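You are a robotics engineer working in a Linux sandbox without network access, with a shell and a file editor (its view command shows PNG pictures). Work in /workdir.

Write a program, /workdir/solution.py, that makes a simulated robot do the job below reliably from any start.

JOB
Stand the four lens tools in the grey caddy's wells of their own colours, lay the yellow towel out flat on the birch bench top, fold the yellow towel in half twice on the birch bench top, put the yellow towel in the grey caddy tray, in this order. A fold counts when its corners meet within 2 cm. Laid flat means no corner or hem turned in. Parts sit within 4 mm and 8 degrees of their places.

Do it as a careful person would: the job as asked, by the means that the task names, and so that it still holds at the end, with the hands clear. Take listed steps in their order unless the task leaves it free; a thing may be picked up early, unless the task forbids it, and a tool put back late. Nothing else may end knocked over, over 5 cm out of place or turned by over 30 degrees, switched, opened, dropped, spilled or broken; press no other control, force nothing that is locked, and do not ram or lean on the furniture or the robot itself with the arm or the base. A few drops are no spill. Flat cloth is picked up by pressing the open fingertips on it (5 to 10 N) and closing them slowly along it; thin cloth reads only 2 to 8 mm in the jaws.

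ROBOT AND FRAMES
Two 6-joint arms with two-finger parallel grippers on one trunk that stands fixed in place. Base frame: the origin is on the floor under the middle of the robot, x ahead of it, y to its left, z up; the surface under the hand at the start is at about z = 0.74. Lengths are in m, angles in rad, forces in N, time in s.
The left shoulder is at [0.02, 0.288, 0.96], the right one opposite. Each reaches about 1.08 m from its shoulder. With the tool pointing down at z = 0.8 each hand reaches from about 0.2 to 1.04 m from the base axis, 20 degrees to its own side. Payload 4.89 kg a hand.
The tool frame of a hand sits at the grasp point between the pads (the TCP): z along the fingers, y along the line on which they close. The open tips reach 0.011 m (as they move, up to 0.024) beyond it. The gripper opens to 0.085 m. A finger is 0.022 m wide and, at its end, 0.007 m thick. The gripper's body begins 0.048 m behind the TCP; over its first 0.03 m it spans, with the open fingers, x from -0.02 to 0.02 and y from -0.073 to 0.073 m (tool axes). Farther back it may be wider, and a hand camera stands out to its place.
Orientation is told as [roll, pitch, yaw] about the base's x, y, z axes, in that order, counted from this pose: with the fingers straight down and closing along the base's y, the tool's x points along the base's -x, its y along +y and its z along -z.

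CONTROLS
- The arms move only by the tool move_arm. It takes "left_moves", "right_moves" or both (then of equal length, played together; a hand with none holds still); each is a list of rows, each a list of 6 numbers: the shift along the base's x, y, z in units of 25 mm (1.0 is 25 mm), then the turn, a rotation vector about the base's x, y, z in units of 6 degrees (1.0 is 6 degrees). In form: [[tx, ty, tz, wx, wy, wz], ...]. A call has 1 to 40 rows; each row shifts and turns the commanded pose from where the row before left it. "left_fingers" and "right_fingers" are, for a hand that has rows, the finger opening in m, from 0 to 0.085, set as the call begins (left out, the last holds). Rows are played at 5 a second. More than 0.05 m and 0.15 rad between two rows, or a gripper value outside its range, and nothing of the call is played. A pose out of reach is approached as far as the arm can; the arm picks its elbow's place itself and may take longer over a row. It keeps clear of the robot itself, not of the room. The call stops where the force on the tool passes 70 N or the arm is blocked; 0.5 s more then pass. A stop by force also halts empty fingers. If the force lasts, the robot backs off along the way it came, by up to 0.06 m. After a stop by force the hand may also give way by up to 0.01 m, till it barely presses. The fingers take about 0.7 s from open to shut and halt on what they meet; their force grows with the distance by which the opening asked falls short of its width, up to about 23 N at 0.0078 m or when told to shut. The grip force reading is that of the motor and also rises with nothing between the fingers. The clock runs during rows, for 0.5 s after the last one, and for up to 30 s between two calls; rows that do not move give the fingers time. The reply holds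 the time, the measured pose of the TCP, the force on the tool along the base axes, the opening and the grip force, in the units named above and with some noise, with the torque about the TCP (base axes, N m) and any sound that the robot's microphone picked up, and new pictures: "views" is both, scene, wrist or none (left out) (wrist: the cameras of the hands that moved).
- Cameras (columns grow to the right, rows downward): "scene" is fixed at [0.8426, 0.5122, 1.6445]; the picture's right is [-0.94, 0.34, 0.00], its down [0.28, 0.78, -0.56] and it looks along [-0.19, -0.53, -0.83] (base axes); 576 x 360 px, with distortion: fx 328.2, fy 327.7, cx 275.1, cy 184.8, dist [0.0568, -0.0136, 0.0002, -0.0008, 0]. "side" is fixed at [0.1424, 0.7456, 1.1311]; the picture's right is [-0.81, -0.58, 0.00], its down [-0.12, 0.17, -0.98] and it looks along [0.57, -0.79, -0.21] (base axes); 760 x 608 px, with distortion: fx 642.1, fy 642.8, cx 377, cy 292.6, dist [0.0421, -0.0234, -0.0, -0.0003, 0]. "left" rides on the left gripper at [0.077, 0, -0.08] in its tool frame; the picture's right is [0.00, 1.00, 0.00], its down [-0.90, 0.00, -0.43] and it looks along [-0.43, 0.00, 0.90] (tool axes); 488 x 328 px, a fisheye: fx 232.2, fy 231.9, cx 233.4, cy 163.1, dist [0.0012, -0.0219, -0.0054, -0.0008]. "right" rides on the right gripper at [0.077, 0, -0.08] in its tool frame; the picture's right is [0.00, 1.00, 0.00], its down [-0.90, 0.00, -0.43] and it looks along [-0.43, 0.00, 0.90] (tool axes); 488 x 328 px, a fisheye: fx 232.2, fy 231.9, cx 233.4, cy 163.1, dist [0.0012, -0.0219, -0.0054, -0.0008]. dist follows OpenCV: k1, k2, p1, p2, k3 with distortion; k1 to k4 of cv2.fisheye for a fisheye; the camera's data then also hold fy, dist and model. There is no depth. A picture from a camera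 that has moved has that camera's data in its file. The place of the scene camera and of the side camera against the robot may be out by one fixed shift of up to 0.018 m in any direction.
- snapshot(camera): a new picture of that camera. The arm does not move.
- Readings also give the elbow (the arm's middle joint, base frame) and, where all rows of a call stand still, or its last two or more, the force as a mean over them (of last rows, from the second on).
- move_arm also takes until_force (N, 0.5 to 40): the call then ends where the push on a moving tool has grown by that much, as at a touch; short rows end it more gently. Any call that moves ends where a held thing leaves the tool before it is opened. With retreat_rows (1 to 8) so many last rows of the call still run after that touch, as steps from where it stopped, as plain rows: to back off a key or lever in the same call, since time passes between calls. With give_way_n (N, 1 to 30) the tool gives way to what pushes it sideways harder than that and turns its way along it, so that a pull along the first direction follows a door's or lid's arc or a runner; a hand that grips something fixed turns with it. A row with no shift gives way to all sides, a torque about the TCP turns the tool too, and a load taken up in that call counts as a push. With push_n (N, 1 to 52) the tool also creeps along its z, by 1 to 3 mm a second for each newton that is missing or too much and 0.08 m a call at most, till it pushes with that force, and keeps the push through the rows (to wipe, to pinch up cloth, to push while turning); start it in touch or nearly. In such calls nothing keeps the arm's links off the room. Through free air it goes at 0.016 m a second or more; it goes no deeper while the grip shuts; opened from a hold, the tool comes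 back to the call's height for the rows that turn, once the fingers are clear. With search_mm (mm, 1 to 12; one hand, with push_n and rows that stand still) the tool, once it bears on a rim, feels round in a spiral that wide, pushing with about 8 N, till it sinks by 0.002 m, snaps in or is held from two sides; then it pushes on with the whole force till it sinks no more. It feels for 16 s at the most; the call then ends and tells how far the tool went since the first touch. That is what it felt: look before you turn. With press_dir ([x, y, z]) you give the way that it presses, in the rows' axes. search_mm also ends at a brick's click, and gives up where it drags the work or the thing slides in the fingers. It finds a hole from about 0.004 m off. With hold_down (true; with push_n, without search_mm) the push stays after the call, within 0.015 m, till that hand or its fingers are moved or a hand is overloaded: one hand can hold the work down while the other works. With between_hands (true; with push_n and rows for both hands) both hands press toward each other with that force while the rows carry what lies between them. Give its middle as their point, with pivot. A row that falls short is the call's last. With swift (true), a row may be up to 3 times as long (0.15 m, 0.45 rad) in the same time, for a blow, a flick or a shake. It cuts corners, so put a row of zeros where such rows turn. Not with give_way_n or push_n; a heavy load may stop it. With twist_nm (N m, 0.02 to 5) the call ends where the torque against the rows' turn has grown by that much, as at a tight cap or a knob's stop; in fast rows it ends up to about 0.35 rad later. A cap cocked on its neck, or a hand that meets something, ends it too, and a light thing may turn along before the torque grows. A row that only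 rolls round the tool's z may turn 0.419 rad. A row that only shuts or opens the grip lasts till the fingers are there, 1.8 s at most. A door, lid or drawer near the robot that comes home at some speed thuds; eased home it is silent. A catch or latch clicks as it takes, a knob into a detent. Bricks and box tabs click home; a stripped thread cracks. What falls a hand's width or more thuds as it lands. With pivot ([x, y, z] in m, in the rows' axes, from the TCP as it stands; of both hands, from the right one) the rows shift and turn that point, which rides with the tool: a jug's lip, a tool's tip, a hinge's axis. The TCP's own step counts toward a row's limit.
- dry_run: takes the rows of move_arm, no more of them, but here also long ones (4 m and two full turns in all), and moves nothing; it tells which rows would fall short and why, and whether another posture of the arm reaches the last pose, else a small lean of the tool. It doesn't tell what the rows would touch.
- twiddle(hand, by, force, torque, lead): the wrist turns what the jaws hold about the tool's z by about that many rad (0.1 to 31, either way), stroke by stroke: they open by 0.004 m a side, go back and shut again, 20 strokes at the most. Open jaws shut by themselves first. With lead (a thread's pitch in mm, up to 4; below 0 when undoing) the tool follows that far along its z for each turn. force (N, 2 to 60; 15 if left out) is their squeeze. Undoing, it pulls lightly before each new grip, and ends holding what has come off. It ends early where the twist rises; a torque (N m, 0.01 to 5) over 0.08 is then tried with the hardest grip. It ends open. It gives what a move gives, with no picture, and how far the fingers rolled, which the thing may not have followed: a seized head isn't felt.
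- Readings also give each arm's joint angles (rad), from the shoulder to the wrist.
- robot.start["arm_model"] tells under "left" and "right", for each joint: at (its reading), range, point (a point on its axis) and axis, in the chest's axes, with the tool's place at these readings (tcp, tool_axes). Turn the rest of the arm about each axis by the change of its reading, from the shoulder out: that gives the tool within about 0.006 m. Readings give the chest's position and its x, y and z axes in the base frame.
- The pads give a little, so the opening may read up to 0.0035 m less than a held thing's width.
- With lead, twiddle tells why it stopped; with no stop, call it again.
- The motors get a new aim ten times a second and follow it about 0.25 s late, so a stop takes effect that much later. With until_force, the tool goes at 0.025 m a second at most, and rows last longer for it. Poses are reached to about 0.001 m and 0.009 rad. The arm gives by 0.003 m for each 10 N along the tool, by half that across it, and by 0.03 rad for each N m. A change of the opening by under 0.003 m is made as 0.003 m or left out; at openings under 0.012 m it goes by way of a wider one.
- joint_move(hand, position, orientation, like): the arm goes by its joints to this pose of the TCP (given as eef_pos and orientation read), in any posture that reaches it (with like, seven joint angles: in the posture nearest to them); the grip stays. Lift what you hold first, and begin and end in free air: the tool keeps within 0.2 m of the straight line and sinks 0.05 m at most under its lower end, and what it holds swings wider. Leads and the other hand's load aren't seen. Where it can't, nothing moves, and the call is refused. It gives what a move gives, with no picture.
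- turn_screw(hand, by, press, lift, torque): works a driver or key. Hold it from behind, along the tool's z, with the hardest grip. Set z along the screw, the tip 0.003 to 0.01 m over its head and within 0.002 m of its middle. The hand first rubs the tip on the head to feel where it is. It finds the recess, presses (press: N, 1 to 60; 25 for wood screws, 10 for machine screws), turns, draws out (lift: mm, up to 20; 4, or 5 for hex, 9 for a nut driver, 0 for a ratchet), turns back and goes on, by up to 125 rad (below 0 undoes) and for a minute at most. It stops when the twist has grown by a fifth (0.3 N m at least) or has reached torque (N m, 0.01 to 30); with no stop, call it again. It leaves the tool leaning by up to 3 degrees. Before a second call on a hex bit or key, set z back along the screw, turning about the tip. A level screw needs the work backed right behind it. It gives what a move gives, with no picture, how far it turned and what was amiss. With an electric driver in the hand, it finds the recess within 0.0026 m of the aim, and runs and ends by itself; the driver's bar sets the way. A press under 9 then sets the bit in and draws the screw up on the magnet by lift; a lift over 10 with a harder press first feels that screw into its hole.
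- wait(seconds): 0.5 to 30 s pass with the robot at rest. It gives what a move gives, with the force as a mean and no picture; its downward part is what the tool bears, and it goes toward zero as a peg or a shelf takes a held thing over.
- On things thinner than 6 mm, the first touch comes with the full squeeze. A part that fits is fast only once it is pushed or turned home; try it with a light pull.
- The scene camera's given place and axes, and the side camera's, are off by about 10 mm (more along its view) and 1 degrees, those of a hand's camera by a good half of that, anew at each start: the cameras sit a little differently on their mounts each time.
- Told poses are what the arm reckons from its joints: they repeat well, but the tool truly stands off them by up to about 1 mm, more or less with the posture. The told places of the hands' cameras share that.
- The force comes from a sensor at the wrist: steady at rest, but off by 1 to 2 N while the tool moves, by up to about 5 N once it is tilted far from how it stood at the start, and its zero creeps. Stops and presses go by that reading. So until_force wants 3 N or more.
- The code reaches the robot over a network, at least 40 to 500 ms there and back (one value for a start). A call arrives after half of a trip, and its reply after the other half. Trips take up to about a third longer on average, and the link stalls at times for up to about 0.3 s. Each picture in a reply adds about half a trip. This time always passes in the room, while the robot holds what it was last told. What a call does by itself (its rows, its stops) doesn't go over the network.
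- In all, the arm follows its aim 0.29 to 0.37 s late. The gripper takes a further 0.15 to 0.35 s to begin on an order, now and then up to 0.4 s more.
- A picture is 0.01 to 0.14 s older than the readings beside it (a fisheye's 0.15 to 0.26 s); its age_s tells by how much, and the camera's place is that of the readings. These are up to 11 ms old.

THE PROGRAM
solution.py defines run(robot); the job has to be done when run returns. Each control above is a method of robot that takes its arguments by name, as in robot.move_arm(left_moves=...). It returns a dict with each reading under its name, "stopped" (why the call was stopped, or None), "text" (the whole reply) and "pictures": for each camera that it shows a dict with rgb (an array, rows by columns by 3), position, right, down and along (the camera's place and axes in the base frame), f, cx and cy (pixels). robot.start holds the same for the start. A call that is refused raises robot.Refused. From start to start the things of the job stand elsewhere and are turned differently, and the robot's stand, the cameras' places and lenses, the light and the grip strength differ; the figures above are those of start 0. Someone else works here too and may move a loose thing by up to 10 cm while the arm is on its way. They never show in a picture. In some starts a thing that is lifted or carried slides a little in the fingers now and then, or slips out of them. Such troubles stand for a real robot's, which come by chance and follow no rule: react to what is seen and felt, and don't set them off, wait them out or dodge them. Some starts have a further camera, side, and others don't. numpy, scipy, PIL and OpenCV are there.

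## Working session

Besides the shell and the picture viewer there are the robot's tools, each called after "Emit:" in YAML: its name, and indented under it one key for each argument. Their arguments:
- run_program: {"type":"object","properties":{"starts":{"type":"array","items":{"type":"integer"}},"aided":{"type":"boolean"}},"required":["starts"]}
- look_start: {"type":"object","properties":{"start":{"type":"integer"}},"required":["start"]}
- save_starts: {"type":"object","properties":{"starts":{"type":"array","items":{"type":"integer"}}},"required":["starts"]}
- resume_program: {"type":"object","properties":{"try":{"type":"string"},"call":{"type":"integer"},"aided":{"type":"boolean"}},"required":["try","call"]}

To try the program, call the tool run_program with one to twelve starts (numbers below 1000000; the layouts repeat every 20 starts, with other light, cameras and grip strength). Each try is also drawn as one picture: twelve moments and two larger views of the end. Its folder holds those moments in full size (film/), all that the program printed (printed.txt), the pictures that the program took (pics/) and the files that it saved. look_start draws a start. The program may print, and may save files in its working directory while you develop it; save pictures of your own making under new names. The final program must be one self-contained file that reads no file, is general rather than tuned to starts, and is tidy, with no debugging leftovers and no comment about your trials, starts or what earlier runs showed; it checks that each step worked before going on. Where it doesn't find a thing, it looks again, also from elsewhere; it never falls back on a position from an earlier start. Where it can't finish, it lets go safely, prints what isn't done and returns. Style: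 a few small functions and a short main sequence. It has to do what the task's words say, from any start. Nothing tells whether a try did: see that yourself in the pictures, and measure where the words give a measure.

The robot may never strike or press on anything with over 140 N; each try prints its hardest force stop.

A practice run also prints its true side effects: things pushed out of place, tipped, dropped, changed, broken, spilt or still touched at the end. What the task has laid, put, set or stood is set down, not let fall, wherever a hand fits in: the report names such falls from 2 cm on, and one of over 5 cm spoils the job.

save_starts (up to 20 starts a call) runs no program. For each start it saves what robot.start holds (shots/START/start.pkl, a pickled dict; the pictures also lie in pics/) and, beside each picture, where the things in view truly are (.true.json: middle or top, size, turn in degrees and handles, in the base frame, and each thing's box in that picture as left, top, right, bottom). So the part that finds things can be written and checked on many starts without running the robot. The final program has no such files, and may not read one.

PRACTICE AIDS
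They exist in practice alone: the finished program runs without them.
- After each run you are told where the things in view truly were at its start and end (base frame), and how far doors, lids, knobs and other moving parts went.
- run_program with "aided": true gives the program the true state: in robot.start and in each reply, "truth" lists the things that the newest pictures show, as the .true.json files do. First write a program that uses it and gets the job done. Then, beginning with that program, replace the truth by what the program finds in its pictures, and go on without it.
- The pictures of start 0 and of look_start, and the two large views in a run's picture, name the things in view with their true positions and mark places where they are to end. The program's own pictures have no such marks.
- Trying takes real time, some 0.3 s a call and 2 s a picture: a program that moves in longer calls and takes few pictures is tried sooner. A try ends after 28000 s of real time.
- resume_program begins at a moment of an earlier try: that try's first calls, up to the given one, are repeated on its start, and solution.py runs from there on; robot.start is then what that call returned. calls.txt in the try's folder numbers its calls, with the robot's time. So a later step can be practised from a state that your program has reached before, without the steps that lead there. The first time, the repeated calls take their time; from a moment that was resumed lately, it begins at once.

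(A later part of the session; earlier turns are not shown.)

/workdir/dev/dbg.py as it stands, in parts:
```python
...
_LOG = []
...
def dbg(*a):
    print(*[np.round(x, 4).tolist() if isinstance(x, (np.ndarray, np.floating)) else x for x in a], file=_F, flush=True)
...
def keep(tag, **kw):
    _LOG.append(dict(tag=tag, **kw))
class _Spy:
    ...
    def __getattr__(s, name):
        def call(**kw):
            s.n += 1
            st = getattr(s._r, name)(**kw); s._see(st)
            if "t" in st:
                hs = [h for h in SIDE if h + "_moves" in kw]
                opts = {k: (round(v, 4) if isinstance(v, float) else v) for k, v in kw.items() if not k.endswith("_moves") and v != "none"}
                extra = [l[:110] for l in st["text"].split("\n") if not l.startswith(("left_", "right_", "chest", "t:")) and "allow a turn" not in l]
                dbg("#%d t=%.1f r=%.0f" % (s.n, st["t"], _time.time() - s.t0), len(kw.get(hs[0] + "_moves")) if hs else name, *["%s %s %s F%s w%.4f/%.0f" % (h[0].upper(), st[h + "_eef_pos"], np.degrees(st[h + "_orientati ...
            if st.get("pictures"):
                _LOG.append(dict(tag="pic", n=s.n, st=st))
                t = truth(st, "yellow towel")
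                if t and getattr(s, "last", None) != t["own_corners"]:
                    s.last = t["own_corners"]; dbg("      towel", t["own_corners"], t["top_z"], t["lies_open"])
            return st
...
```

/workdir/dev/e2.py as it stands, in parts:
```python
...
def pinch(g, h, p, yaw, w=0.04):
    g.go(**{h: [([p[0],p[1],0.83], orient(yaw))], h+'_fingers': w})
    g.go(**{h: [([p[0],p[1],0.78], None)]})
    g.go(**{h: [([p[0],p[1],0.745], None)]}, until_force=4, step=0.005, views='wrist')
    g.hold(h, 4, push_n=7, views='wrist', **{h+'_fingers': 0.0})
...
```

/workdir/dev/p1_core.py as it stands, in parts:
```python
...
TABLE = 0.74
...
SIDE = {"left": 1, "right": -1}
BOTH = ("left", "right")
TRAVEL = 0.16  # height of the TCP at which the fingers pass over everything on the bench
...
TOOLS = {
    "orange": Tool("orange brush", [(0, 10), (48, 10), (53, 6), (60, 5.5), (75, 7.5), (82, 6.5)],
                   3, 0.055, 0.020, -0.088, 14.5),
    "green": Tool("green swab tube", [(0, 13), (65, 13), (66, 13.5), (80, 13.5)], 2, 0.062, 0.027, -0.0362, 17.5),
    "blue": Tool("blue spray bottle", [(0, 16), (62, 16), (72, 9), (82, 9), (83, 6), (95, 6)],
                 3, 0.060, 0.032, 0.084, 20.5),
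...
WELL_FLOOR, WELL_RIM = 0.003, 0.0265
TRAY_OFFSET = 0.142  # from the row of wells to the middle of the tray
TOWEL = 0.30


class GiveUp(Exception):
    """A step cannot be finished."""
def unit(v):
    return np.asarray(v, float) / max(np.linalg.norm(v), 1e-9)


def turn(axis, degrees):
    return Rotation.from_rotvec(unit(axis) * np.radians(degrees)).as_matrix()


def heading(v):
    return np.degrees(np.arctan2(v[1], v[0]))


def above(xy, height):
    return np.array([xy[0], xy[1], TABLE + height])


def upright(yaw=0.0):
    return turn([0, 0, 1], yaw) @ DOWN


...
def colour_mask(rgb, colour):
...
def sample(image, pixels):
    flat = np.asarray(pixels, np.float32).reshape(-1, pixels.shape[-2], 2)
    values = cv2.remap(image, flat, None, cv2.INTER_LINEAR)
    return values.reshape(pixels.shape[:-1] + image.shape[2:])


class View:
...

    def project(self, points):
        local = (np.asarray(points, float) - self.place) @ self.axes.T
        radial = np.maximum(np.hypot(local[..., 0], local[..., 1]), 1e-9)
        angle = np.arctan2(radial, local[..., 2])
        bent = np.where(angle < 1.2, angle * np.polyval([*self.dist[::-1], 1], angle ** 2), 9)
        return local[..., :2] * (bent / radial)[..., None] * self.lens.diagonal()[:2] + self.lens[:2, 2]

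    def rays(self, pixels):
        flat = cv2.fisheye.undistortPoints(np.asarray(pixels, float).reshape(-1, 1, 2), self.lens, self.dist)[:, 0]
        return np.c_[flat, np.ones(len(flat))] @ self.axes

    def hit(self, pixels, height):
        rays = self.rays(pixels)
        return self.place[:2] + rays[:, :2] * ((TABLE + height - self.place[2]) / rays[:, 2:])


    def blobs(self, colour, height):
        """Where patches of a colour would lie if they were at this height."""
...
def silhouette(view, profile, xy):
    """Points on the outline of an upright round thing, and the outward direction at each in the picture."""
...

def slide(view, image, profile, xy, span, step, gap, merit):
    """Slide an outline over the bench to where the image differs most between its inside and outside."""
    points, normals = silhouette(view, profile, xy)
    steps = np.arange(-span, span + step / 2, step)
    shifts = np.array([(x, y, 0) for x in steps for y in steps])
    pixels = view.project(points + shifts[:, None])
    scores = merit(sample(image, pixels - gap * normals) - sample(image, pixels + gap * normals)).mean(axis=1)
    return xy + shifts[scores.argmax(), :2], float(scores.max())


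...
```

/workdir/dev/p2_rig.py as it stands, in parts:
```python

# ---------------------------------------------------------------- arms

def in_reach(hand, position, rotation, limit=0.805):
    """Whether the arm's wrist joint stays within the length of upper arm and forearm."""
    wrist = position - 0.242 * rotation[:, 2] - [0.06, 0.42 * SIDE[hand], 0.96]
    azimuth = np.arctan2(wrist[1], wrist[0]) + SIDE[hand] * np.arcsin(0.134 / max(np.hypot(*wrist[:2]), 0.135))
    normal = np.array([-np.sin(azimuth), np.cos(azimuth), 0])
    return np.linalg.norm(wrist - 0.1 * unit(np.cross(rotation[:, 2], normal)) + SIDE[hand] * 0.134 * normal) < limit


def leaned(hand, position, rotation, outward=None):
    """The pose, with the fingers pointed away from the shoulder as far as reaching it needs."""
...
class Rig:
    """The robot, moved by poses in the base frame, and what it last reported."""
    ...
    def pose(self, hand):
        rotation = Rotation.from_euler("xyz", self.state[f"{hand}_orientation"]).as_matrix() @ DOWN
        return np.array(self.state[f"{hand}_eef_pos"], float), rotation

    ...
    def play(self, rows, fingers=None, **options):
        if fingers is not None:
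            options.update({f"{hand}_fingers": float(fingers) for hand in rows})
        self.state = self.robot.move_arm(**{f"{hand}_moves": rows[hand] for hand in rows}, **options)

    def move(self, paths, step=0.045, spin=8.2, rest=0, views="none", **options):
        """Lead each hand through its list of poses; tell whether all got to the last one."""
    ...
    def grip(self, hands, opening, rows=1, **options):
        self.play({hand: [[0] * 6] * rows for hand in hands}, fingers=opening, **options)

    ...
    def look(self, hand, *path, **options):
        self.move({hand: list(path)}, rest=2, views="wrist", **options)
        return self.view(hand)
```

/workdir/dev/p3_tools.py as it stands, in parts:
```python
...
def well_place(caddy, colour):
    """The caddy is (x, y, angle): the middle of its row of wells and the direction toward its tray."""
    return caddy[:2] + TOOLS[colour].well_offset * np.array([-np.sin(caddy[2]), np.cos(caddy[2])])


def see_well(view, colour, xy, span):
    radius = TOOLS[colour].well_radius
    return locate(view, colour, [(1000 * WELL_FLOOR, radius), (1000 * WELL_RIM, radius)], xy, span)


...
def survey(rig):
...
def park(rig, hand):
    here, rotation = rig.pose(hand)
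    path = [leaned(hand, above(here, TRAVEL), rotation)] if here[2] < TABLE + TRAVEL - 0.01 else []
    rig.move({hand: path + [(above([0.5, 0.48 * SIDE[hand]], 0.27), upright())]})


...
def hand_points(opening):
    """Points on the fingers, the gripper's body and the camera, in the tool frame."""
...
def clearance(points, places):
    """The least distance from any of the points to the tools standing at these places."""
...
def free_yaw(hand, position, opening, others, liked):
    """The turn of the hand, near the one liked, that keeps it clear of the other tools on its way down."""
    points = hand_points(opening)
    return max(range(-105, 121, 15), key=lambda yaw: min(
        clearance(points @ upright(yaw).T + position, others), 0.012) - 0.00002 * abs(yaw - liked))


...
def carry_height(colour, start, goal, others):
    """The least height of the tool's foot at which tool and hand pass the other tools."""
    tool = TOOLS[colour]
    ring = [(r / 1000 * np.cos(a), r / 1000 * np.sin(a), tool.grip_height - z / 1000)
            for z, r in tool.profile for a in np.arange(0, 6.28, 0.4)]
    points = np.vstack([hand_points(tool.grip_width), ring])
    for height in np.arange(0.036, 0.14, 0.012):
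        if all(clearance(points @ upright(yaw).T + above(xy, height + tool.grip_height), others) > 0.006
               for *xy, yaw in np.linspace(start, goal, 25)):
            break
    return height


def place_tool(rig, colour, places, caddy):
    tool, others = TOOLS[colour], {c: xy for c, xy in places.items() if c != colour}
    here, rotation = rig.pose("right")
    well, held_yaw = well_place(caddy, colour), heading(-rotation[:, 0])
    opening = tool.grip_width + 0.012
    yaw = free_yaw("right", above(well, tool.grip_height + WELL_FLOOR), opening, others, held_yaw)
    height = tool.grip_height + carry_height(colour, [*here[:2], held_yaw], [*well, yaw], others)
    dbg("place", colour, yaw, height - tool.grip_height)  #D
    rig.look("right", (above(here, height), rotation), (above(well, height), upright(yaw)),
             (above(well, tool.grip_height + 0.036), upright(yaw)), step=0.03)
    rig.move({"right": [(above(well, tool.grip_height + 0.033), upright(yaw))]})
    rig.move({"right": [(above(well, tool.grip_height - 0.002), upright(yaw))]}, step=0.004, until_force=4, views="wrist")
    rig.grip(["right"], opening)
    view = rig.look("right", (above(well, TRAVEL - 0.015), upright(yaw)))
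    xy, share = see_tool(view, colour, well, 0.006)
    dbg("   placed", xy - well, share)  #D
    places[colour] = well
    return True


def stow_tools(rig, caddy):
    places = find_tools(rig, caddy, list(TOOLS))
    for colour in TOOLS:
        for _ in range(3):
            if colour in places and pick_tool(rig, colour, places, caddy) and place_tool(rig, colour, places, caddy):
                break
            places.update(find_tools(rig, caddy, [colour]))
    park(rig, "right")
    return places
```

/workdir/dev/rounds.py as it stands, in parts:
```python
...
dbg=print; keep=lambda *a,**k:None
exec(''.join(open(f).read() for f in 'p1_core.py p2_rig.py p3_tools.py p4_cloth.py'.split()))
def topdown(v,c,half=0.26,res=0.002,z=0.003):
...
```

View /tmp/a.png

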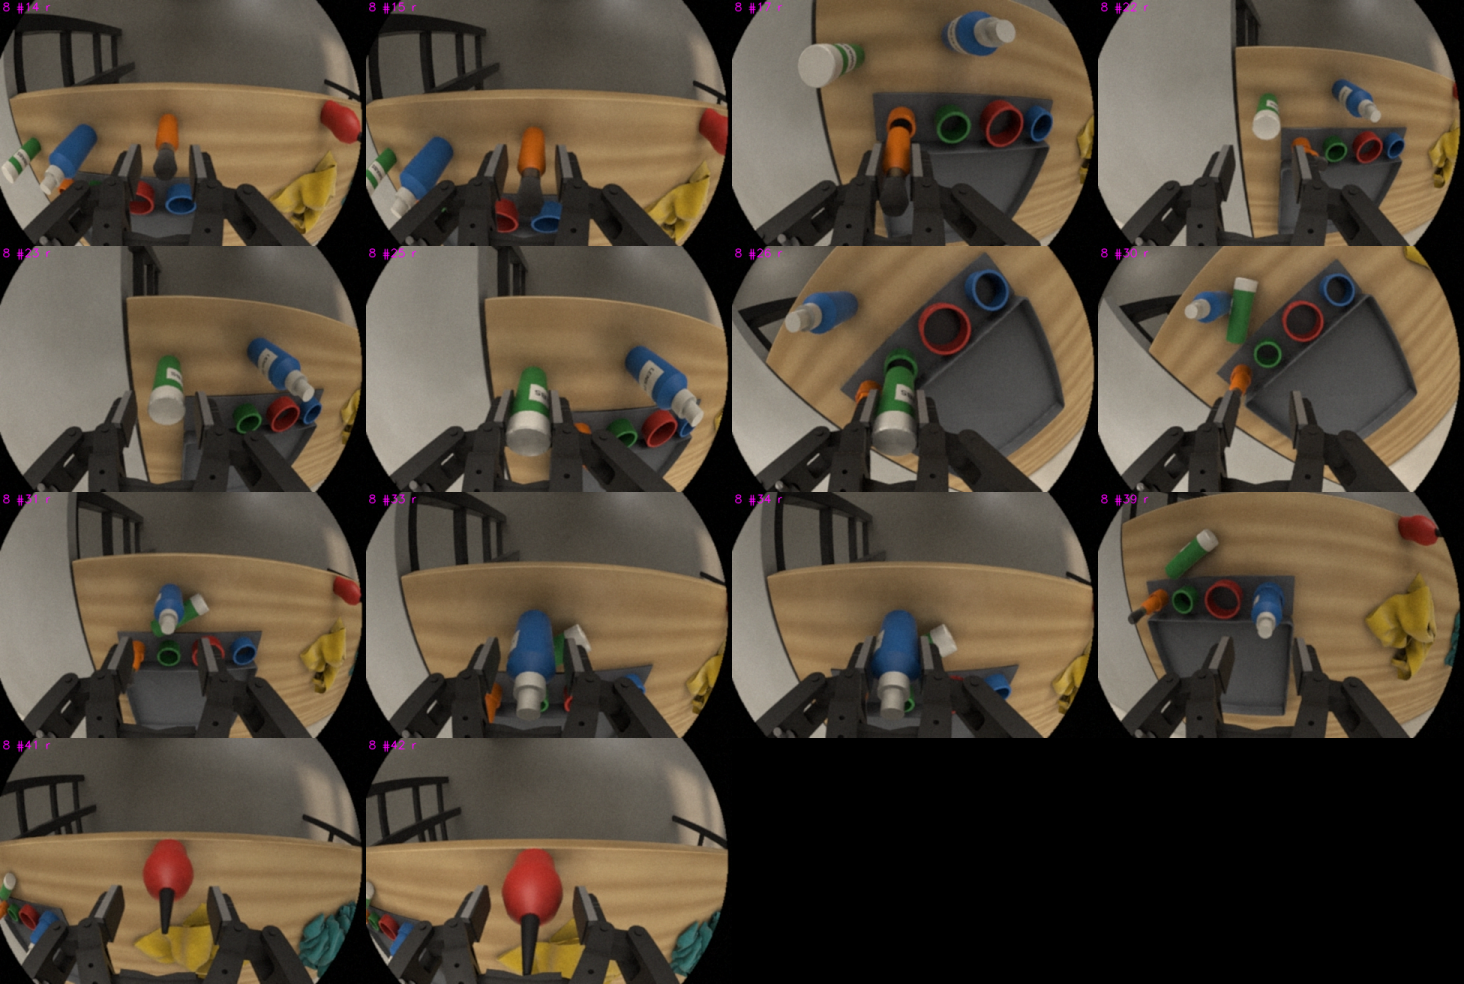

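```bash
cd /workdir/dev; mkdir -p old; cp p1_core.py p2_rig.py p3_tools.py p4_cloth.py old/; python3 - <<'E'
import re
s=open('p1_core.py').read()
s=s.replace('TOWEL = 0.30\n','TOWEL = 0.312\n')
s=s.replace('''def heading(v):''','''def direction(degrees):
    return np.array([np.cos(np.radians(degrees)), np.sin(np.radians(degrees))])


def wrap(degrees, middle=0):
    return (degrees - middle + 180) % 360 - 180 + middle


def heading(v):''')
s=s.replace('''/ rays[:, 2:])


    def blobs''','''/ rays[:, 2:])

    def blobs''')
a=s.index('def slide('); b=s.index('# ---------------------------------------------------------------- arms') if '- arms' in s else len(s)
s=s[:a]+'''def slide(view, image, points, normals, span, step, merit):
    """The shift over the bench at which the image differs most between an outline's inside and outside."""
    steps = np.arange(-span, span + step / 2, step)
    shifts = np.array([(x, y, 0) for x in steps for y in steps])
    pixels = view.project(points + shifts[:, None])
    scores = merit(sample(image, pixels - normals) - sample(image, pixels + normals)).mean(axis=1)
    return shifts[scores.argmax(), :2], float(scores.max())


def locate(view, colour, profile, xy, span, coloured=None):
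    """A round thing's place near xy, and the share of its coloured outline that shows."""
    points, normals = silhouette(view, coloured or profile, xy)
    shift, share = slide(view, view.mask(colour), points, 2 * normals, span, 0.0012, lambda d: d)
    image = np.sqrt(view.rgb)
    image -= 0.7 * image.mean(axis=2, keepdims=True)
    for span, step in ((0.003, 0.0005), (0.0006, 0.00015)):
        shift += slide(view, image, *silhouette(view, profile, xy + shift), span, step,
                       lambda d: np.linalg.norm(d, axis=-1) ** 0.5)[0]
    return xy + shift, share
'''
s=s.replace('''    def project(self, points):''','''    def mask(self, colour):
        return cv2.GaussianBlur(colour_mask(self.rgb, colour).astype(np.float32), (0, 0), 0.6)

    def project(self, points):''')
open('p1_core.py','w').write(s)

s=open('p3_tools.py').read()
s=s.replace('np.arange(0.036, 0.14, 0.012)','np.arange(0.05, 0.14, 0.012)')
a=s.index('def place_tool('); b=s.index('def stow_tools(')
s=s[:a]+'''def lower_into(rig, colour, well, yaw):
    """Lower the held tool into its well, feeling round for the opening where its foot meets the rim."""
    seated = TOOLS[colour].grip_height + WELL_FLOOR
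    start = seated + WELL_RIM + 0.012
    offsets = sorted(itertools.product(range(-2, 3), range(-1, 2)), key=lambda o: (o[0] + 0.1) ** 2 + 3 * o[1] ** 2)
    for offset in offsets:
        xy = well - (upright(yaw) @ [*offset, 0])[:2] * 0.002
        rig.move({"right": [(above(xy, start), upright(yaw))]}, step=0.02)
        rig.move({"right": [(above(xy, seated - 0.005), upright(yaw))]}, step=0.004, until_force=4, views="wrist")
        height = rig.pose("right")[0][2] - TABLE
        dbg("   peck", offset, height - seated, rig.state["right_moment"])  #D
        if rig.width("right") < 0.01 or height < seated + 0.016:
            return rig.width("right") > 0.01
        start = height + 0.004
        rig.shift(["right"], [0, 0, 0.004])
    return False


def place_tool(rig, colour, places, caddy):
    tool, others = TOOLS[colour], {c: xy for c, xy in places.items() if c != colour}
    here, rotation = rig.pose("right")
    well, held_yaw = well_place(caddy, colour), heading(-rotation[:, 0])
    opening = tool.grip_width + 0.012
    yaw = free_yaw("right", above(well, tool.grip_height + WELL_FLOOR), opening, others, held_yaw)
    beyond = well + 0.035 * direction(yaw)
    height = tool.grip_height + carry_height(colour, [*here[:2], held_yaw], [*beyond, yaw], others)
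    dbg("place", colour, yaw, height - tool.grip_height)  #D
    rig.look("right", (above(here, height), rotation))  #D
    view = rig.look("right", (above(here, height), rotation), (above(beyond, height), upright(yaw)), step=0.03)
    xy, share = see_well(view, colour, well, 0.012)
    dbg("   well", xy - well, share)  #D
    rig.move({"right": [(above(well, height), upright(yaw))]})
    lower_into(rig, colour, well, yaw)
    rig.grip(["right"], opening)
    view = rig.look("right", (above(well, TRAVEL - 0.015), upright(yaw)))
    places[colour] = well
    return True


'''+s[b:]
open('p3_tools.py','w').write(s)
E
cat > p4_cloth.py <<'E'


# ---------------------------------------------------------------- seeing the towel

def aim(hand, target, distance):
    """A pose from which the camera sees the bench round a point, clear of the fingers."""
    for pitch in range(12, -50, -3):
        rotation = turn([0, 1, 0], pitch) @ upright()
        position = above(target, 0) - rotation @ (np.array([0.077, 0, -0.08]) + distance * unit([-0.22, 0, 1]))
        if in_reach(hand, position, rotation):
            break
    return position, rotation


def overview(rig, xy, distance=0.52):
    aside = above([xy[0] - 0.15, min(xy[1] - 0.38, -0.25)], 0.28), upright()
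    rig.move({"left": [aim("left", xy, distance)], "right": [aside]}, rest=2, views="wrist", fingers=0.085)
    return rig.view("left")


def work_spot(rig, caddy):
    """The middle of the bare patch of bench beside the caddy, nearest the robot, that takes the spread towel."""
    grid = np.stack(np.meshgrid(np.arange(0.3, 1.3, 0.005), np.arange(-0.6, 0.9, 0.005), indexing="ij"), axis=-1)
    view = overview(rig, caddy[:2] + [0.06, 0.34])
    mask = colour_mask(view.rgb, "wood") | colour_mask(view.rgb, "yellow")
    free = sample(mask, view.project(np.dstack([grid, np.full(grid.shape[:2], TABLE)])))
    free = cv2.morphologyEx(free, cv2.MORPH_CLOSE, np.ones((5, 5)))
    for width in (81, 75, 69):
        spots = grid[cv2.erode(free, np.ones((77, width)), borderValue=0) > 0]
        if len(spots):
            return spots[spots[:, 0] < spots[:, 0].min() + 0.012].mean(axis=0)
    raise GiveUp("no room on the bench to spread the towel")


def towel_outline(view, height=0.003):
    """The towel's outline on the bench: points 2 mm apart, anticlockwise, or None."""
    rgb = cv2.resize(view.rgb, None, fx=3, fy=3, interpolation=cv2.INTER_LINEAR)
    mask = cv2.morphologyEx(colour_mask(rgb, "yellow"), cv2.MORPH_CLOSE, np.ones((5, 5)))
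    contour = max(cv2.findContours(mask, cv2.RETR_EXTERNAL, cv2.CHAIN_APPROX_NONE)[0], key=cv2.contourArea, default=[])
    if len(contour) < 200:
        return None
    points = view.hit((contour[::3, 0] - 1) / 3, height)
    if cv2.contourArea(points.astype(np.float32), True) < 0:
        points = points[::-1]
    points = np.vstack([points, points[:1]])
    length = np.r_[0, np.cumsum(np.linalg.norm(np.diff(points, axis=0), axis=1))]
    return np.column_stack([np.interp(np.arange(0, length[-1], 0.002), length, p) for p in points.T])


def area(outline):
    return cv2.contourArea(outline.astype(np.float32))


Vertex = collections.namedtuple("Vertex", "xy angle outward")


def vertex_at(outline, i):
    ahead, behind = outline[(i + 16) % len(outline)] - outline[i], outline[i - 16] - outline[i]
    angle = (heading(behind) - heading(ahead)) % 360
    return Vertex(outline[i], angle, heading(ahead) + angle / 2 + 180)


def vertices(outline):
    """The outline's outward corners."""
    found = [vertex_at(outline, i) for i in range(len(outline))]
    angles = np.array([vertex.angle for vertex in found])
    sharpest = np.min([np.roll(angles, k) for k in range(-12, 13)], axis=0)
    return [found[i] for i in np.flatnonzero((angles == sharpest) & (angles < 150))]


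def box_corners(outline):
    """The outline's far left, far right, near right and near left corners."""
    box = cv2.boxPoints(cv2.minAreaRect(outline.astype(np.float32)))
    box = box[np.argsort([(90 - heading(corner - box.mean(axis=0))) % 360 for corner in box])]
    return [vertex_at(outline, np.linalg.norm(outline - corner, axis=1).argmin()) for corner in box]


def sides(corners):
    return np.array([np.linalg.norm(corners[i].xy - corners[(i + 1) % 4].xy) for i in range(4)])


def is_flat(outline):
    corners = box_corners(outline)
    return (area(outline) > 0.94 * TOWEL ** 2 and sides(corners).min() > 0.95 * TOWEL
            and max(abs(corner.angle - 90) for corner in corners) < 22)


# ---------------------------------------------------------------- pinching the towel

Pinch = collections.namedtuple("Pinch", "cost xy rotation outward opening edge")
GAP = 0.004  # between the cloth's edge and the outer fingertip


def tip_pose(xy, height, rotation):
    """The pose that has the fingertips at this height over xy."""
    return above(xy, height + 0.011 * abs(rotation[2, 0]) + 0.012 * abs(rotation[2, 1])) - 0.024 * rotation[:, 2], rotation


def carry_pose(hand, xy, height, yaw, outward=None):
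    return tip_pose(xy, height, leaned(hand, above(xy, height + 0.03), upright(yaw), outward)[1])


def yaw_of(rotation):
    return heading([rotation[1, 1], -rotation[0, 1]])


def pinches(hand, outline, vertex, opening, obstacles):
    """Ways to stand one fingertip on the cloth near a vertex and the other just beyond its edge."""
    edge = outline[np.linalg.norm(outline - vertex.xy, axis=1) < 0.04]
    found = []
    for swing in np.linspace(-1, 1, 5) * np.clip(min(vertex.angle, 180 - vertex.angle) / 2, 10, 45):
        outward = vertex.outward + swing
        along, across = direction(outward), direction(outward + 90)
        offset = 0.012 * swing / 45
        strip = edge[abs((edge - vertex.xy) @ across - offset) < 0.0135]
        xy = vertex.xy + offset * across + (((strip - vertex.xy) @ along).max() + GAP - opening / 2) * along
        for yaw in (wrap(outward - 90), wrap(outward + 90)):
            for lean in (0, 8, -8, 16, -16, 24, -24):
                rotation = turn([*across, 0], P("tilt", hand)) @ turn([*along, 0], lean) @ upright(yaw)
                position, _ = tip_pose(xy, 0, rotation)
                if -160 < yaw * SIDE[hand] < 130 and in_reach(hand, position + [0, 0, 0.03], rotation):
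                    if clearance(hand_points(opening) @ rotation.T + position, obstacles) > 0.008:
                        found.append(Pinch(0.002 * abs(lean) + 0.00003 * abs(yaw), xy, rotation, outward, opening, edge))
                    break
    return found


def follow_edge(view, pinch):
    """The pinch, moved with the cloth's edge as a close picture shows it, or None if the edge is gone."""
    steps = np.roll(pinch.edge, -2, axis=0) - np.roll(pinch.edge, 2, axis=0)
    good = np.linalg.norm(steps, axis=1) < 0.01
    points = np.c_[pinch.edge, np.full(len(steps), TABLE + 0.003)][good]
    normals = view.project(points + np.c_[steps[:, 1], -steps[:, 0], 0 * steps[:, 0]][good] * 0.3) - view.project(points)
    mask = cv2.GaussianBlur(view.mask("yellow"), (0, 0), 2)
    stay = 1 - 200 * np.linspace(-0.012, 0.012, 25) ** 2
    shift, share = slide(view, mask, points, normals, 0.012, 0.001, lambda d: d * np.outer(stay, stay).reshape(-1, 1))
    dbg("   edge", shift, share)  #D
    return pinch._replace(xy=pinch.xy + shift, edge=pinch.edge + shift) if share > 0.15 else None


def squeeze(rig, plans):
    """Press the open fingertips on the cloth and close them; return the pinches that hold nothing."""
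    hands = list(plans)
    rig.move({h: [tip_pose(p.xy, 0.006, p.rotation)] for h, p in plans.items()}, step=0.015, views="wrist")
    rig.grip(hands, None, rows=3, push_n=7, press_dir=[0, 0, -1])
    rig.grip(hands, 0.0, rows=3, push_n=7, press_dir=[0, 0, -1])
    rig.shift(hands, [0, 0, 0.012], step=0.012)
    rig.grip(hands, 0.0, rows=2, views="wrist")
    return {h: p for h, p in plans.items() if rig.width(h) < 0.001}


def take(rig, plans):
    """Pinch the cloth as planned; return the pinches made, or None if a hand stays empty."""
    plans = dict(plans)
    rig.move({h: [leaned(h, above(p.xy, 0.15), p.rotation), tip_pose(p.xy, 0.05, p.rotation)] for h, p in plans.items()},
             fingers={h: p.opening for h, p in plans.items()}, rest=2, views="wrist")
    plans = {h: follow_edge(rig.view(h), p) for h, p in plans.items()}
    if None in plans.values():
        return None
    for attempt in range(3):
        todo = plans if attempt == 0 else missed
        keep("pinch", plans=dict(todo), params=dict(PARAMS), attempt=attempt)  #D
        missed = squeeze(rig, todo)
        dbg("PINCH", attempt, *["%s o%.3f t%d w%.4f/%.0f" % (h, p.opening, P("tilt", h), rig.width(h), rig.state[h + "_gripper_force"]) for h, p in todo.items()])  #D
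        if not missed or attempt == 2:
            return None if missed else plans
        missed = {h: p._replace(opening=p.opening + 0.015, xy=p.xy - 0.0075 * direction(p.outward)) for h, p in missed.items()}
        rig.move({h: [tip_pose(p.xy, 0.05, p.rotation)] for h, p in missed.items()},
                 fingers={h: p.opening for h, p in missed.items()}, rest=3, views="wrist")
        missed = {h: follow_edge(rig.view(h), p) or p for h, p in missed.items()}
        plans.update(missed)


def carry(rig, poses, **options):
    """Move the hands on to their poses, also when the cloth slips out of one of them."""
    for _ in range(3):
        if rig.move({h: [pose] for h, pose in poses.items()}, **options) or "left the tool" not in (rig.state["stopped"] or ""):
            break


def let_go(rig, hands, strokes=None):
    """Open the hands; with strokes, smooth the held tips down on the way out."""
    rig.grip(hands, {h: P("release", h) for h in hands} if strokes else 0.04, views="wrist")
    if strokes:
        rig.move({h: [(rig.pose(h)[0] + [*strokes[h] * P("wipe", h), 0], rig.pose(h)[1])] for h in hands}, step=0.012)
    rig.move({h: [leaned(h, above(rig.pose(h)[0], 0.13), rig.pose(h)[1])] for h in hands}, views="wrist")


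# ---------------------------------------------------------------- spreading the towel

def choose_pair(outline, held_x, obstacles, rng):
    """A pinch for each hand at the two vertices most like the ends of one hem."""
    tips = vertices(outline)
    ways = {(h, i): pinches(h, outline, v, P("opening", h), obstacles) for h in BOTH for i, v in enumerate(tips)}
    costs = [0.0015 * min(abs(v.angle - 88), 40 if v.angle < 88 else 90) - 0.3 * np.clip(v.xy[0] - held_x, 0, 0.3)
             + 0.01 * rng.random() for v in tips]
    options = []
    for (i, p), (j, q) in itertools.permutations(enumerate(tips), 2):
        length, along = np.linalg.norm(p.xy - q.xy), wrap(heading(p.xy - q.xy), 90)
        if length < 0.15 or not -10 < along < 190:
            continue
        aside = (outline - q.xy) @ direction(along + 90)
        cost = costs[i] + costs[j] + 0.6 * abs(length - TOWEL) + 0.6 * min(aside.max(), -aside.min())
        plans = {}
        for hand, k in zip(BOTH, (i, j)):
            def bother(way):
                inward = SIDE[hand] * way.rotation[:2, 0] @ direction(along) < -0.3
                skew = abs(direction(way.outward) @ direction(along))
                return way.cost + 0.02 * abs(skew - P("skew", hand)) + inward * (1 if length < 0.27 else 0.02)
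            plans[hand] = min(ways[hand, k], key=bother, default=None)
            cost += bother(plans[hand]) if plans[hand] else 1
        options.append((cost, plans))
    cost, plans = min(options, key=lambda option: option[0], default=(1, None))
    return plans if cost < 0.8 else None


def drape(rig, plans, spot):
    """Lift the towel by two points, draw it taut between them and lay it down toward the robot."""
    chord = plans["left"].xy - plans["right"].xy
    middle, half, along = plans["right"].xy + chord / 2, np.linalg.norm(chord) / 2 - 0.005, wrap(heading(chord), 90)
    yaws = {h: 90 * np.sign(wrap(yaw_of(p.rotation) - along + 90)) for h, p in plans.items()}

    def poses(xy, height, angle=90):
        return {h: carry_pose(h, xy + SIDE[h] * half * direction(angle), height, yaws[h] + angle - 90, [1, 0]) for h in BOTH}

    carry(rig, poses((middle + spot) / 2, 0.16, (along + 90) / 2))
    carry(rig, poses(spot - [0.03, 0], 0.35), views="wrist")
    if all(rig.width(h) > 0.0005 for h in BOTH):
        rig.move({h: [(rig.pose(h)[0] + [0, SIDE[h] * (0.21 - half), 0], rig.pose(h)[1])] for h in BOTH},
                 step=0.005, until_force=3, views="both")
        half = (rig.pose("left")[0][1] - rig.pose("right")[0][1]) / 2 - 0.003
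    far = next(x for x in np.arange(0.21, -0.2, -0.01) if all(r[2, 2] < -0.65 for _, r in poses(spot + [x, 0], 0.33).values()))
    dbg("   far", far, "half", half)  #D
    carry(rig, poses(spot + [far, 0], 0.33), rest=2)
    carry(rig, poses(spot + [-0.1, 0], 0.04), step=0.03)
    carry(rig, poses(spot + [-0.135, 0], 0.005), step=0.015, views="wrist")
    let_go(rig, BOTH, {h: np.array([-1.0, 0]) for h in BOTH})


def shake_out(rig, outline, spot, obstacles, rng):
    """Hang the towel from one of its tips and lay it down lengthwise."""
    ways = [(way.cost + 0.0005 * v.angle + 0.03 * rng.random(), h, way) for v in vertices(outline) for h in BOTH
            for way in pinches(h, outline, v, 0.045, obstacles)]
    _, hand, way = min(ways, key=lambda option: option[0])
    if take(rig, {hand: way}):
        for xy, height in ((way.xy, 0.15), (spot + [0.1, 0], 0.42), (spot + [-0.135, 0], 0.01)):
            carry(rig, {hand: carry_pose(hand, xy, height, yaw_of(way.rotation))})
    let_go(rig, [hand])


def spread_towel(rig, spot, obstacles, rng):
    """Drape the towel until it lies flat; return its outline."""
    held_x, flats = np.inf, 0
    for _ in range(ROUNDS):
        shuffle_params()  #D
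        outline = towel_outline(overview(rig, spot))
        corners = box_corners(outline)  #D
        dbg("ROUND cover %.2f" % (area(outline) / TOWEL ** 2), is_flat(outline), sides(corners), [int(c.angle) for c in corners], PARAMS)  #D
        flats += is_flat(outline)
        if is_flat(outline) and flats > EXTRA:
            keep("plan", outline=outline, plans={})  #D
            return outline
        plans = choose_pair(outline, held_x, obstacles, rng)
        keep("plan", outline=outline, plans=plans or {})  #D
        if plans is None:
            shake_out(rig, outline, spot, obstacles, rng)
        elif plans := take(rig, plans):
            drape(rig, plans, spot)
            held_x = spot[0] - 0.135
        else:
            let_go(rig, BOTH)
    return None


# ---------------------------------------------------------------- folding the towel

def fold(rig, outline, moves, opening, obstacles):
    """Carry points of the towel's edge over to the opposite edge; moves gives each hand's (vertex, goal)."""
    toward = heading(sum(goal - vertex.xy for vertex, goal in moves.values()))
    plans = {h: min(pinches(h, outline, vertex, opening[h], obstacles),
                    key=lambda way: way.cost + 0.0003 * abs(wrap(way.outward - toward + 180))) for h, (vertex, _) in moves.items()}
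    keep("plan", outline=outline, plans=plans)  #D
    made = take(rig, plans)
    if not made:
        return let_go(rig, list(moves))
    ends, turns = {}, {}
    for h, (vertex, goal) in moves.items():
        held = plans[h].xy - vertex.xy - (made[h].opening - plans[h].opening / 2 - P("slack", h)) * direction(plans[h].outward)
        ends[h] = goal + held - 2 * (held @ direction(toward)) * direction(toward)
        turns[h] = -2 * wrap(plans[h].outward - toward + 180)
    span = np.mean([np.linalg.norm(ends[h] - made[h].xy) for h in moves])
    for part, height in ((0.2, 0.3 * span), (0.5, 0.48 * span), (0.8, 0.28 * span), (0.97, 0.03), (1, P("drop", "left"))):
        carry(rig, {h: carry_pose(h, p.xy + part * (ends[h] - p.xy), height, yaw_of(p.rotation) + part * turns[h])
                    for h, p in made.items()}, step=0.02, views="wrist")
    let_go(rig, list(moves), {h: direction(made[h].outward + 180 + turns[h]) for h in moves})


def fold_towel(rig, outline, spot, obstacles):
    far_left, far_right, near_right, near_left = box_corners(outline)
    fold(rig, outline, {"left": (far_left, near_left.xy), "right": (far_right, near_right.xy)},
         {h: P("opening", h) for h in BOTH}, obstacles)
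    outline = towel_outline(overview(rig, spot, 0.4))
    far_left, far_right, near_right, near_left = corners = box_corners(outline)
    dbg("FOLD1", sides(corners), [c.xy.round(3).tolist() for c in corners], PARAMS)  #D
    share = P("share", "left")
    shuffle_params()  #D
    vertex = vertex_at(outline, np.linalg.norm(outline - near_left.xy - share * (far_left.xy - near_left.xy), axis=1).argmin())
    fold(rig, outline, {"left": (vertex, near_right.xy + share * (far_right.xy - near_right.xy))}, {"left": P("opening2", "left")}, obstacles)
    outline = towel_outline(overview(rig, spot, 0.4))
    corners = box_corners(outline)  #D
    dbg("FOLD2", share, sides(corners), [c.xy.round(3).tolist() for c in corners], PARAMS)  #D
    return outline


def put_in_tray(rig, outline, caddy, obstacles):
    far_left, far_right, near_right, near_left = box_corners(outline)
    vertex = vertex_at(outline, np.linalg.norm(outline - (far_left.xy + near_left.xy) / 2, axis=1).argmin())
    way = min(pinches("right", outline, vertex, 0.05, obstacles), key=lambda way: way.cost + 0.001 * abs(way.outward - vertex.outward))
    keep("plan", outline=outline, plans={"right": way})  #D
    if take(rig, {"right": way}):
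        tray, yaw = caddy[:2] + TRAY_OFFSET * direction(np.degrees(caddy[2])), np.degrees(caddy[2])
        across = direction(yaw + 90)
        for xy, height in ((way.xy - 0.06 * across, 0.12), (way.xy - 0.08 * across, 0.2), (tray - 0.07 * across, 0.2), (tray - 0.07 * across, 0.145),
                           (tray + 0.03 * across, 0.04), (tray + 0.04 * across, 0.014)):
            carry(rig, {"right": carry_pose("right", xy, height, yaw)}, step=0.025, views="wrist")
    let_go(rig, ["right"])
    view = rig.look("right", aim("right", caddy[:2] + [TRAY_OFFSET, 0], 0.35), fingers=0.085)
    park(rig, "right")
E
cat > e5.py <<'E'


ROUNDS, EXTRA = 8, 1
PARAMS = {}
CHOICES = dict(opening=(0.024, 0.032, 0.042), tilt=(0, 2), skew=(0, 0.707), release=(0.012, 0.025), wipe=(0.0, 0.04, 0.04),
               slack=(0.004,), drop=(0.008,), share=(0.0, 0.25, 0.5), opening2=(0.035, 0.05))
def P(name, hand):
    return PARAMS[name][hand == "right"]
def shuffle_params():
    PARAMS.update({k: [v[i] for i in RNG.integers(len(v), size=2)] for k, v in CHOICES.items()})
def run(robot):
    global RNG
    RNG = np.random.default_rng(int(1e4 * abs(sum(robot.start["left_eef_pos"]) + 7 * sum(robot.start["right_eef_pos"]))) + 1)
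    shuffle_params()
    rig = Rig(robot)
    caddy = survey(rig)
    places = stow_tools(rig, caddy)
    keep("mounts", mounts=rig.mounts, caddy=caddy)
    spot = work_spot(rig, caddy)
    dbg("spot", spot, spot - caddy[:2])
    outline = spread_towel(rig, spot, places, np.random.default_rng(0))
    if outline is not None:
        outline = fold_towel(rig, outline, spot, places)
        put_in_tray(rig, outline, caddy, places)
E
python3 - <<'E'
s=open('p2_rig.py').read()
s=s.replace('''            options.update({f"{hand}_fingers": float(fingers) for hand in rows})''','''            options.update({f"{h}_fingers": float(fingers[h] if isinstance(fingers, dict) else fingers) for h in rows})''')
open('p2_rig.py','w').write(s)
s=open('dbg.py').read()
s=s.replace('''    _LOG.append(dict(tag=tag, **kw))''','''    if "plans" in kw: kw["plans"] = {h: p._asdict() for h, p in kw["plans"].items()}
    _LOG.append(dict(tag=tag, **kw))''')
open('dbg.py','w').write(s)
E
head -3 p2_rig.py; cat > mk.sh <<'E'
#!/bin/bash
cd /workdir/dev; cat p1_core.py p2_rig.py p3_tools.py p4_cloth.py "$@" dbg.py > ../solution.py; python3 -m pyflakes ../solution.py 2>/dev/null || python3 -m py_compile ../solution.py
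E
chmod +x mk.sh; ./mk.sh e5.py
```

```text
# ---------------------------------------------------------------- arms
```

```bash
cd /workdir/dev; cat > mock.py <<'E'
"""Kinematic stand-in with painted pictures: only for catching exceptions and unreachable poses."""
import sys,pickle,os,time; import numpy as np, cv2
from scipy.spatial.transform import Rotation as Rot
os.makedirs('/tmp/mock',exist_ok=True); src=open('/workdir/solution.py').read(); os.chdir('/tmp/mock')
S={}; exec(compile(src,'/workdir/solution.py','exec'),S)
bx,by=(float(a) for a in sys.argv[1:3]); front=bx-0.3325; wells=np.array([front+0.134,by-0.5,0])
st0=pickle.load(open('/workdir/shots/0/start.pkl','rb')); P0=st0['pictures']['left']
COL=dict(red=(170,35,40),orange=(210,100,20),green=(40,120,50),blue=(30,80,170))
class Refused(Exception): pass
class Mock:
    Refused=Refused
    def __init__(s):
        s.p={h:np.array(st0[h+'_eef_pos']) for h in ('left','right')}; s.R={h:S['DOWN'].copy() for h in s.p}; s.w={h:0.085 for h in s.p}
        s.tools={c:np.array([front+0.05,wells[1]-0.1+0.1*i,0.74]) for i,c in enumerate(COL)}; s.held=None; s.t=0; s.n=0; s.cloth={h:False for h in s.p}
        c=np.array([front+0.19,wells[1]+0.34]); a=0.156
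        sq=[(a,a),(a,-a),(-a,-a),(-a,a)]
        s.shapes=[c+np.array(q) for q in ([(0.1,0),(0.03,0.03),(0,0.1),(-0.1,0.02),(-0.02,-0.1)],[(-0.14,0.21),(-0.14,-0.21),(0.08,0.02)])+(sq,)*int(sys.argv[3])+([(0,a),(0,-a),(-a,-a),(-a,a)],[(0,0),(0,-a),(-a,-a),(-a,0)],[(0.17,-0.26),(0.17,-0.42),(0.01,-0.42),(0.01,-0.26)])]
        s.start=s.state('both',[])
    def pic(s,h):
        R,p=s.R[h],s.p[h]; ax=np.array([[0,1,0],[-0.9026,0,-0.4305],[-0.4305,0,0.9026]])@R.T
        d=dict(P0,position=p+R@[0.077,0,-0.08],right=ax[0],down=ax[1],along=ax[2]); v=S['View'](d,np.zeros(6))
        im=np.full((328,488,3),90,np.uint8); px=np.mgrid[0:328,0:488][::-1].reshape(2,-1).T
        if not hasattr(s,'loc'): s.loc=v.rays(px)@ax.T
        r=s.loc@ax; xy=v.place[:2]+r[:,:2]*((0.74-v.place[2])/np.minimum(r[:,2:],-1e-3)); f=im.reshape(-1,3)
        f[(xy[:,0]>front)&(xy[:,0]<front+0.665)&(xy[:,1]>by-0.7)&(xy[:,1]<by+0.7)]=(190,157,107)
        f[(abs(xy[:,0]-wells[0]-0.114)<0.14)&(abs(xy[:,1]-wells[1])<0.118)]=(60,60,62)
        f[np.linalg.norm(xy-[front+0.22,wells[1]+0.66],axis=1)<0.1]=(30,110,110)
        m=cv2.fillPoly(np.zeros((2000,2000),np.uint8),[np.round((s.shapes[0]+[0,1])*1000).astype(np.int32)],1)
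        ij=np.clip(np.round((xy+[0,1])*1000),0,1999).astype(int); f[m[ij[:,1],ij[:,0]]>0]=(190,160,45)
        a=np.linspace(0,6.283,24); ring=np.c_[np.cos(a),np.sin(a),0*a]; discs=[]
        for c,t in S['TOOLS'].items():
            discs+=[(np.r_[S['well_place'](wells,c),0.74+z],t.well_radius/1000,COL[c]) for z in np.linspace(0.003,0.0265,12)]
            pr=np.array(t.profile)/1000
            discs+=[(s.tools[c]+[0,0,z],np.interp(z,*pr.T),COL[c] if z<=pr[t.coloured-1,0] else (220,220,220)) for z in np.linspace(0,pr[-1,0],40)]
        for c,r,col in sorted(discs,key=lambda d:d[0][2]):
            q=v.project(c+r*ring)
            if abs(q).max()<900: cv2.fillConvexPoly(im,np.round(q*16).astype(np.int32),col,cv2.LINE_AA,4)
        return dict(d,rgb=im)
    def state(s,views,hands,stopped=None):
        d=dict(t=s.t,stopped=stopped,text='',pictures={h:s.pic(h) for h in (s.p if views=='both' else hands if views=='wrist' else [])})
        for h in s.p:
            d.update({h+'_eef_pos':s.p[h].round(4).tolist(),h+'_orientation':Rot.from_matrix(s.R[h]@S['DOWN']).as_euler('xyz').round(3).tolist(),h+'_ft_force':[0,0,0],h+'_moment':[0,0,0],h+'_gripper_width':s.w[h],h+'_gripper_force':0 if s.w[h]>0.01 and not s.held else 30})
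        return d
    def snapshot(s,camera): return dict(stopped=None,text='',pictures={camera:s.pic(camera)})
    def move_arm(s,views='none',**k):
        hands=[h for h in s.p if h+'_moves' in k]; stopped=None; drop=False
        assert len({len(k[h+'_moves']) for h in hands})==1
        for h in hands:
            rows=np.array(k[h+'_moves']); assert len(rows)<=40 and np.linalg.norm(rows[:,:3],axis=1).max()<=2 and np.linalg.norm(rows[:,3:],axis=1).max()*6<=8.59
            w=k.get(h+'_fingers')
            if w is not None:
                assert 0<=w<=0.085; s.w[h]=w
                near=[c for c,q in s.tools.items() if np.linalg.norm(q[:2]-s.p[h][:2])<0.01 and s.p[h][2]<q[2]+0.08]
                if w==0 and near: s.held=near[0]; s.w[h]=S['TOOLS'][near[0]].grip_width
                elif w==0: s.w[h]=0.002; s.cloth[h]=True
                else:
                    drop|=s.cloth[h]; s.cloth[h]=False
                    if h=='right': s.held=None
            for i,r in enumerate(rows):
                d=r[:3]*0.025
                if 'until_force' in k and ((s.held and s.tools[s.held][2]+d[2]<0.743) or (s.cloth[h] and i>4)): stopped='force'; break
                s.p[h]=s.p[h]+d; s.R[h]=Rot.from_rotvec(r[3:]*6,degrees=True).as_matrix()@s.R[h]
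                if h=='right' and s.held: s.tools[s.held]=s.tools[s.held]+d
                if not S['in_reach'](h,s.p[h],s.R[h],0.815): print('REACH',s.n+1,i,h,s.p[h].round(3),s.R[h][:,2].round(2))
            if 'push_n' in k: s.p[h][2]=0.7655
        if drop and len(s.shapes)>1: s.shapes.pop(0)
        s.t+=0.6+0.2*len(rows); s.n+=1
        return s.state(views,hands,stopped)
S['run'](Mock()); print('done')
E
time python3 mock.py 0.95 0.35 2 2>&1 | tail -40; grep -v "^#" /tmp/mock/dbg.txt | cut -c1-200 | tail -50
```

```text
done
calibrated right 16 [-0.0002, -0.0005, -0.0013, -0.0001, 0.0002, -0.0002, 0.7515, -0.1499, -0.0007] 0.0736 0.4111
calibrated left 12 [-0.0035, 0.0002, -0.0006, -0.0001, 0.0009, 0.0004, 0.7515, -0.1499, -0.0007] 0.0799 0.3176
tools {'orange': (array([ 0.66711028, -0.14946836]), 0.7801322340965271), 'green': (array([ 0.66777517, -0.04973272]), 0.6666132211685181), 'blue': (array([0.66769516, 0.04999513]), 0.8414212465286255
pick orange 0 [0.6675, -0.15] [0.0003, -0.0005] 0.6883839964866638
   low [0.6676, -0.15] 0.7689354419708252
place orange 0 0.05
   well [0.0, 0.0] 0.9480346441268921
   peck (0, 0) 0.0029 [0, 0, 0]
pick green 0 [0.6676, -0.0501] [-0.0002, -0.0004] 0.4993267059326172
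   low [0.6676, -0.0501] 0.5885943174362183
place green -45 0.05
   well [0.0, 0.0] 0.8694670796394348
   peck (0, 0) 0.0029 [0, 0, 0]
pick blue 0 [0.6673, 0.05] [-0.0003, -0.0] 0.7729102969169617
   low [0.6673, 0.05] 0.7855470776557922
place blue 0 0.05
   well [0.0, -0.0001] 0.8812218904495239
   peck (0, 0) 0.0029 [0, 0, 0]
pick red 0 [0.6677, -0.25] [0.0001, 0.0] 0.8535917401313782
   low [0.6677, -0.25] 0.8624176979064941
place red -45 0.098
   well [0.0, 0.0001] 0.9272980093955994
   peck (0, 0) 0.0029 [0, 0, 0]
spot [0.815, 0.19] [0.0635, 0.3399]
ROUND cover 0.19 False [0.1389, 0.1536, 0.1406, 0.1279] [81, 66, 87, 99] {'opening': [0.042, 0.024], 'tilt': [2, 0], 'skew': [0, 0.707], 'release': [0.012, 0.012], 'wipe': [0.04, 0.04], 'slack': [0.00
   edge [0.002, 0.001] 0.8106630528143048
   edge [0.0, 0.0] 0.8149997366441263
PINCH 0 left o0.042 t2 w0.0020/30 right o0.024 t0 w0.0020/30
   far 0.09 half 0.0845
ROUND cover 0.47 False [0.2159, 0.1397, 0.4191, 0.1602] [178, 176, 42, 48] {'opening': [0.042, 0.032], 'tilt': [2, 2], 'skew': [0, 0], 'release': [0.012, 0.025], 'wipe': [0.04, 0.0], 'slack': [0.004, 
   edge [0.002, 0.001] 0.8323995322401412
   edge [-0.001, 0.0] 0.7680137728393077
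PINCH 0 left o0.042 t2 w0.0020/30 right o0.032 t2 w0.0020/30
   far 0.15 half 0.1634
ROUND cover 0.99 True [0.3084, 0.3069, 0.3078, 0.3084] [95, 95, 94, 94] {'opening': [0.042, 0.032], 'tilt': [0, 2], 'skew': [0.707, 0.707], 'release': [0.012, 0.012], 'wipe': [0.0, 0.0], 'slack': [0.0
   edge [0.002, 0.002] 0.8173368874012208
   edge [0.001, -0.003] 0.7945430152807559
PINCH 0 left o0.042 t0 w0.0020/30 right o0.032 t2 w0.0020/30
   far 0.14 half 0.1627
ROUND cover 0.99 True [0.3083, 0.3069, 0.3078, 0.3084] [95, 95, 94, 94] {'opening': [0.042, 0.042], 'tilt': [2, 2], 'skew': [0, 0], 'release': [0.025, 0.025], 'wipe': [0.04, 0.04], 'slack': [0.004, 0.
   edge [0.003, 0.002] 0.819489483261756
   edge [0.001, -0.003] 0.7926444501057909
PINCH 0 left o0.042 t2 w0.0020/30 right o0.042 t2 w0.0020/30
FOLD1 [0.3099, 0.1548, 0.3098, 0.1549] [[0.807, 0.344], [0.806, 0.034], [0.651, 0.035], [0.652, 0.345]] {'opening': [0.042, 0.042], 'tilt': [2, 2], 'skew': [0, 0], 'release': [0.025, 0.025], 'wipe': [
   edge [0.002, 0.001] 0.8541648813591125
PINCH 0 left o0.035 t2 w0.0020/30
FOLD2 0.5 [0.1532, 0.154, 0.1546, 0.155] [[0.806, 0.188], [0.806, 0.035], [0.652, 0.035], [0.651, 0.189]] {'opening': [0.024, 0.024], 'tilt': [2, 2], 'skew': [0, 0], 'release': [0.025, 0.012], 'wipe':
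   edge [0.001, 0.0] 0.8625755932066893
PINCH 0 right o0.050 t2 w0.0020/30
real	0m14.107s
user	0m17.198s
sys	0m1.026s
```

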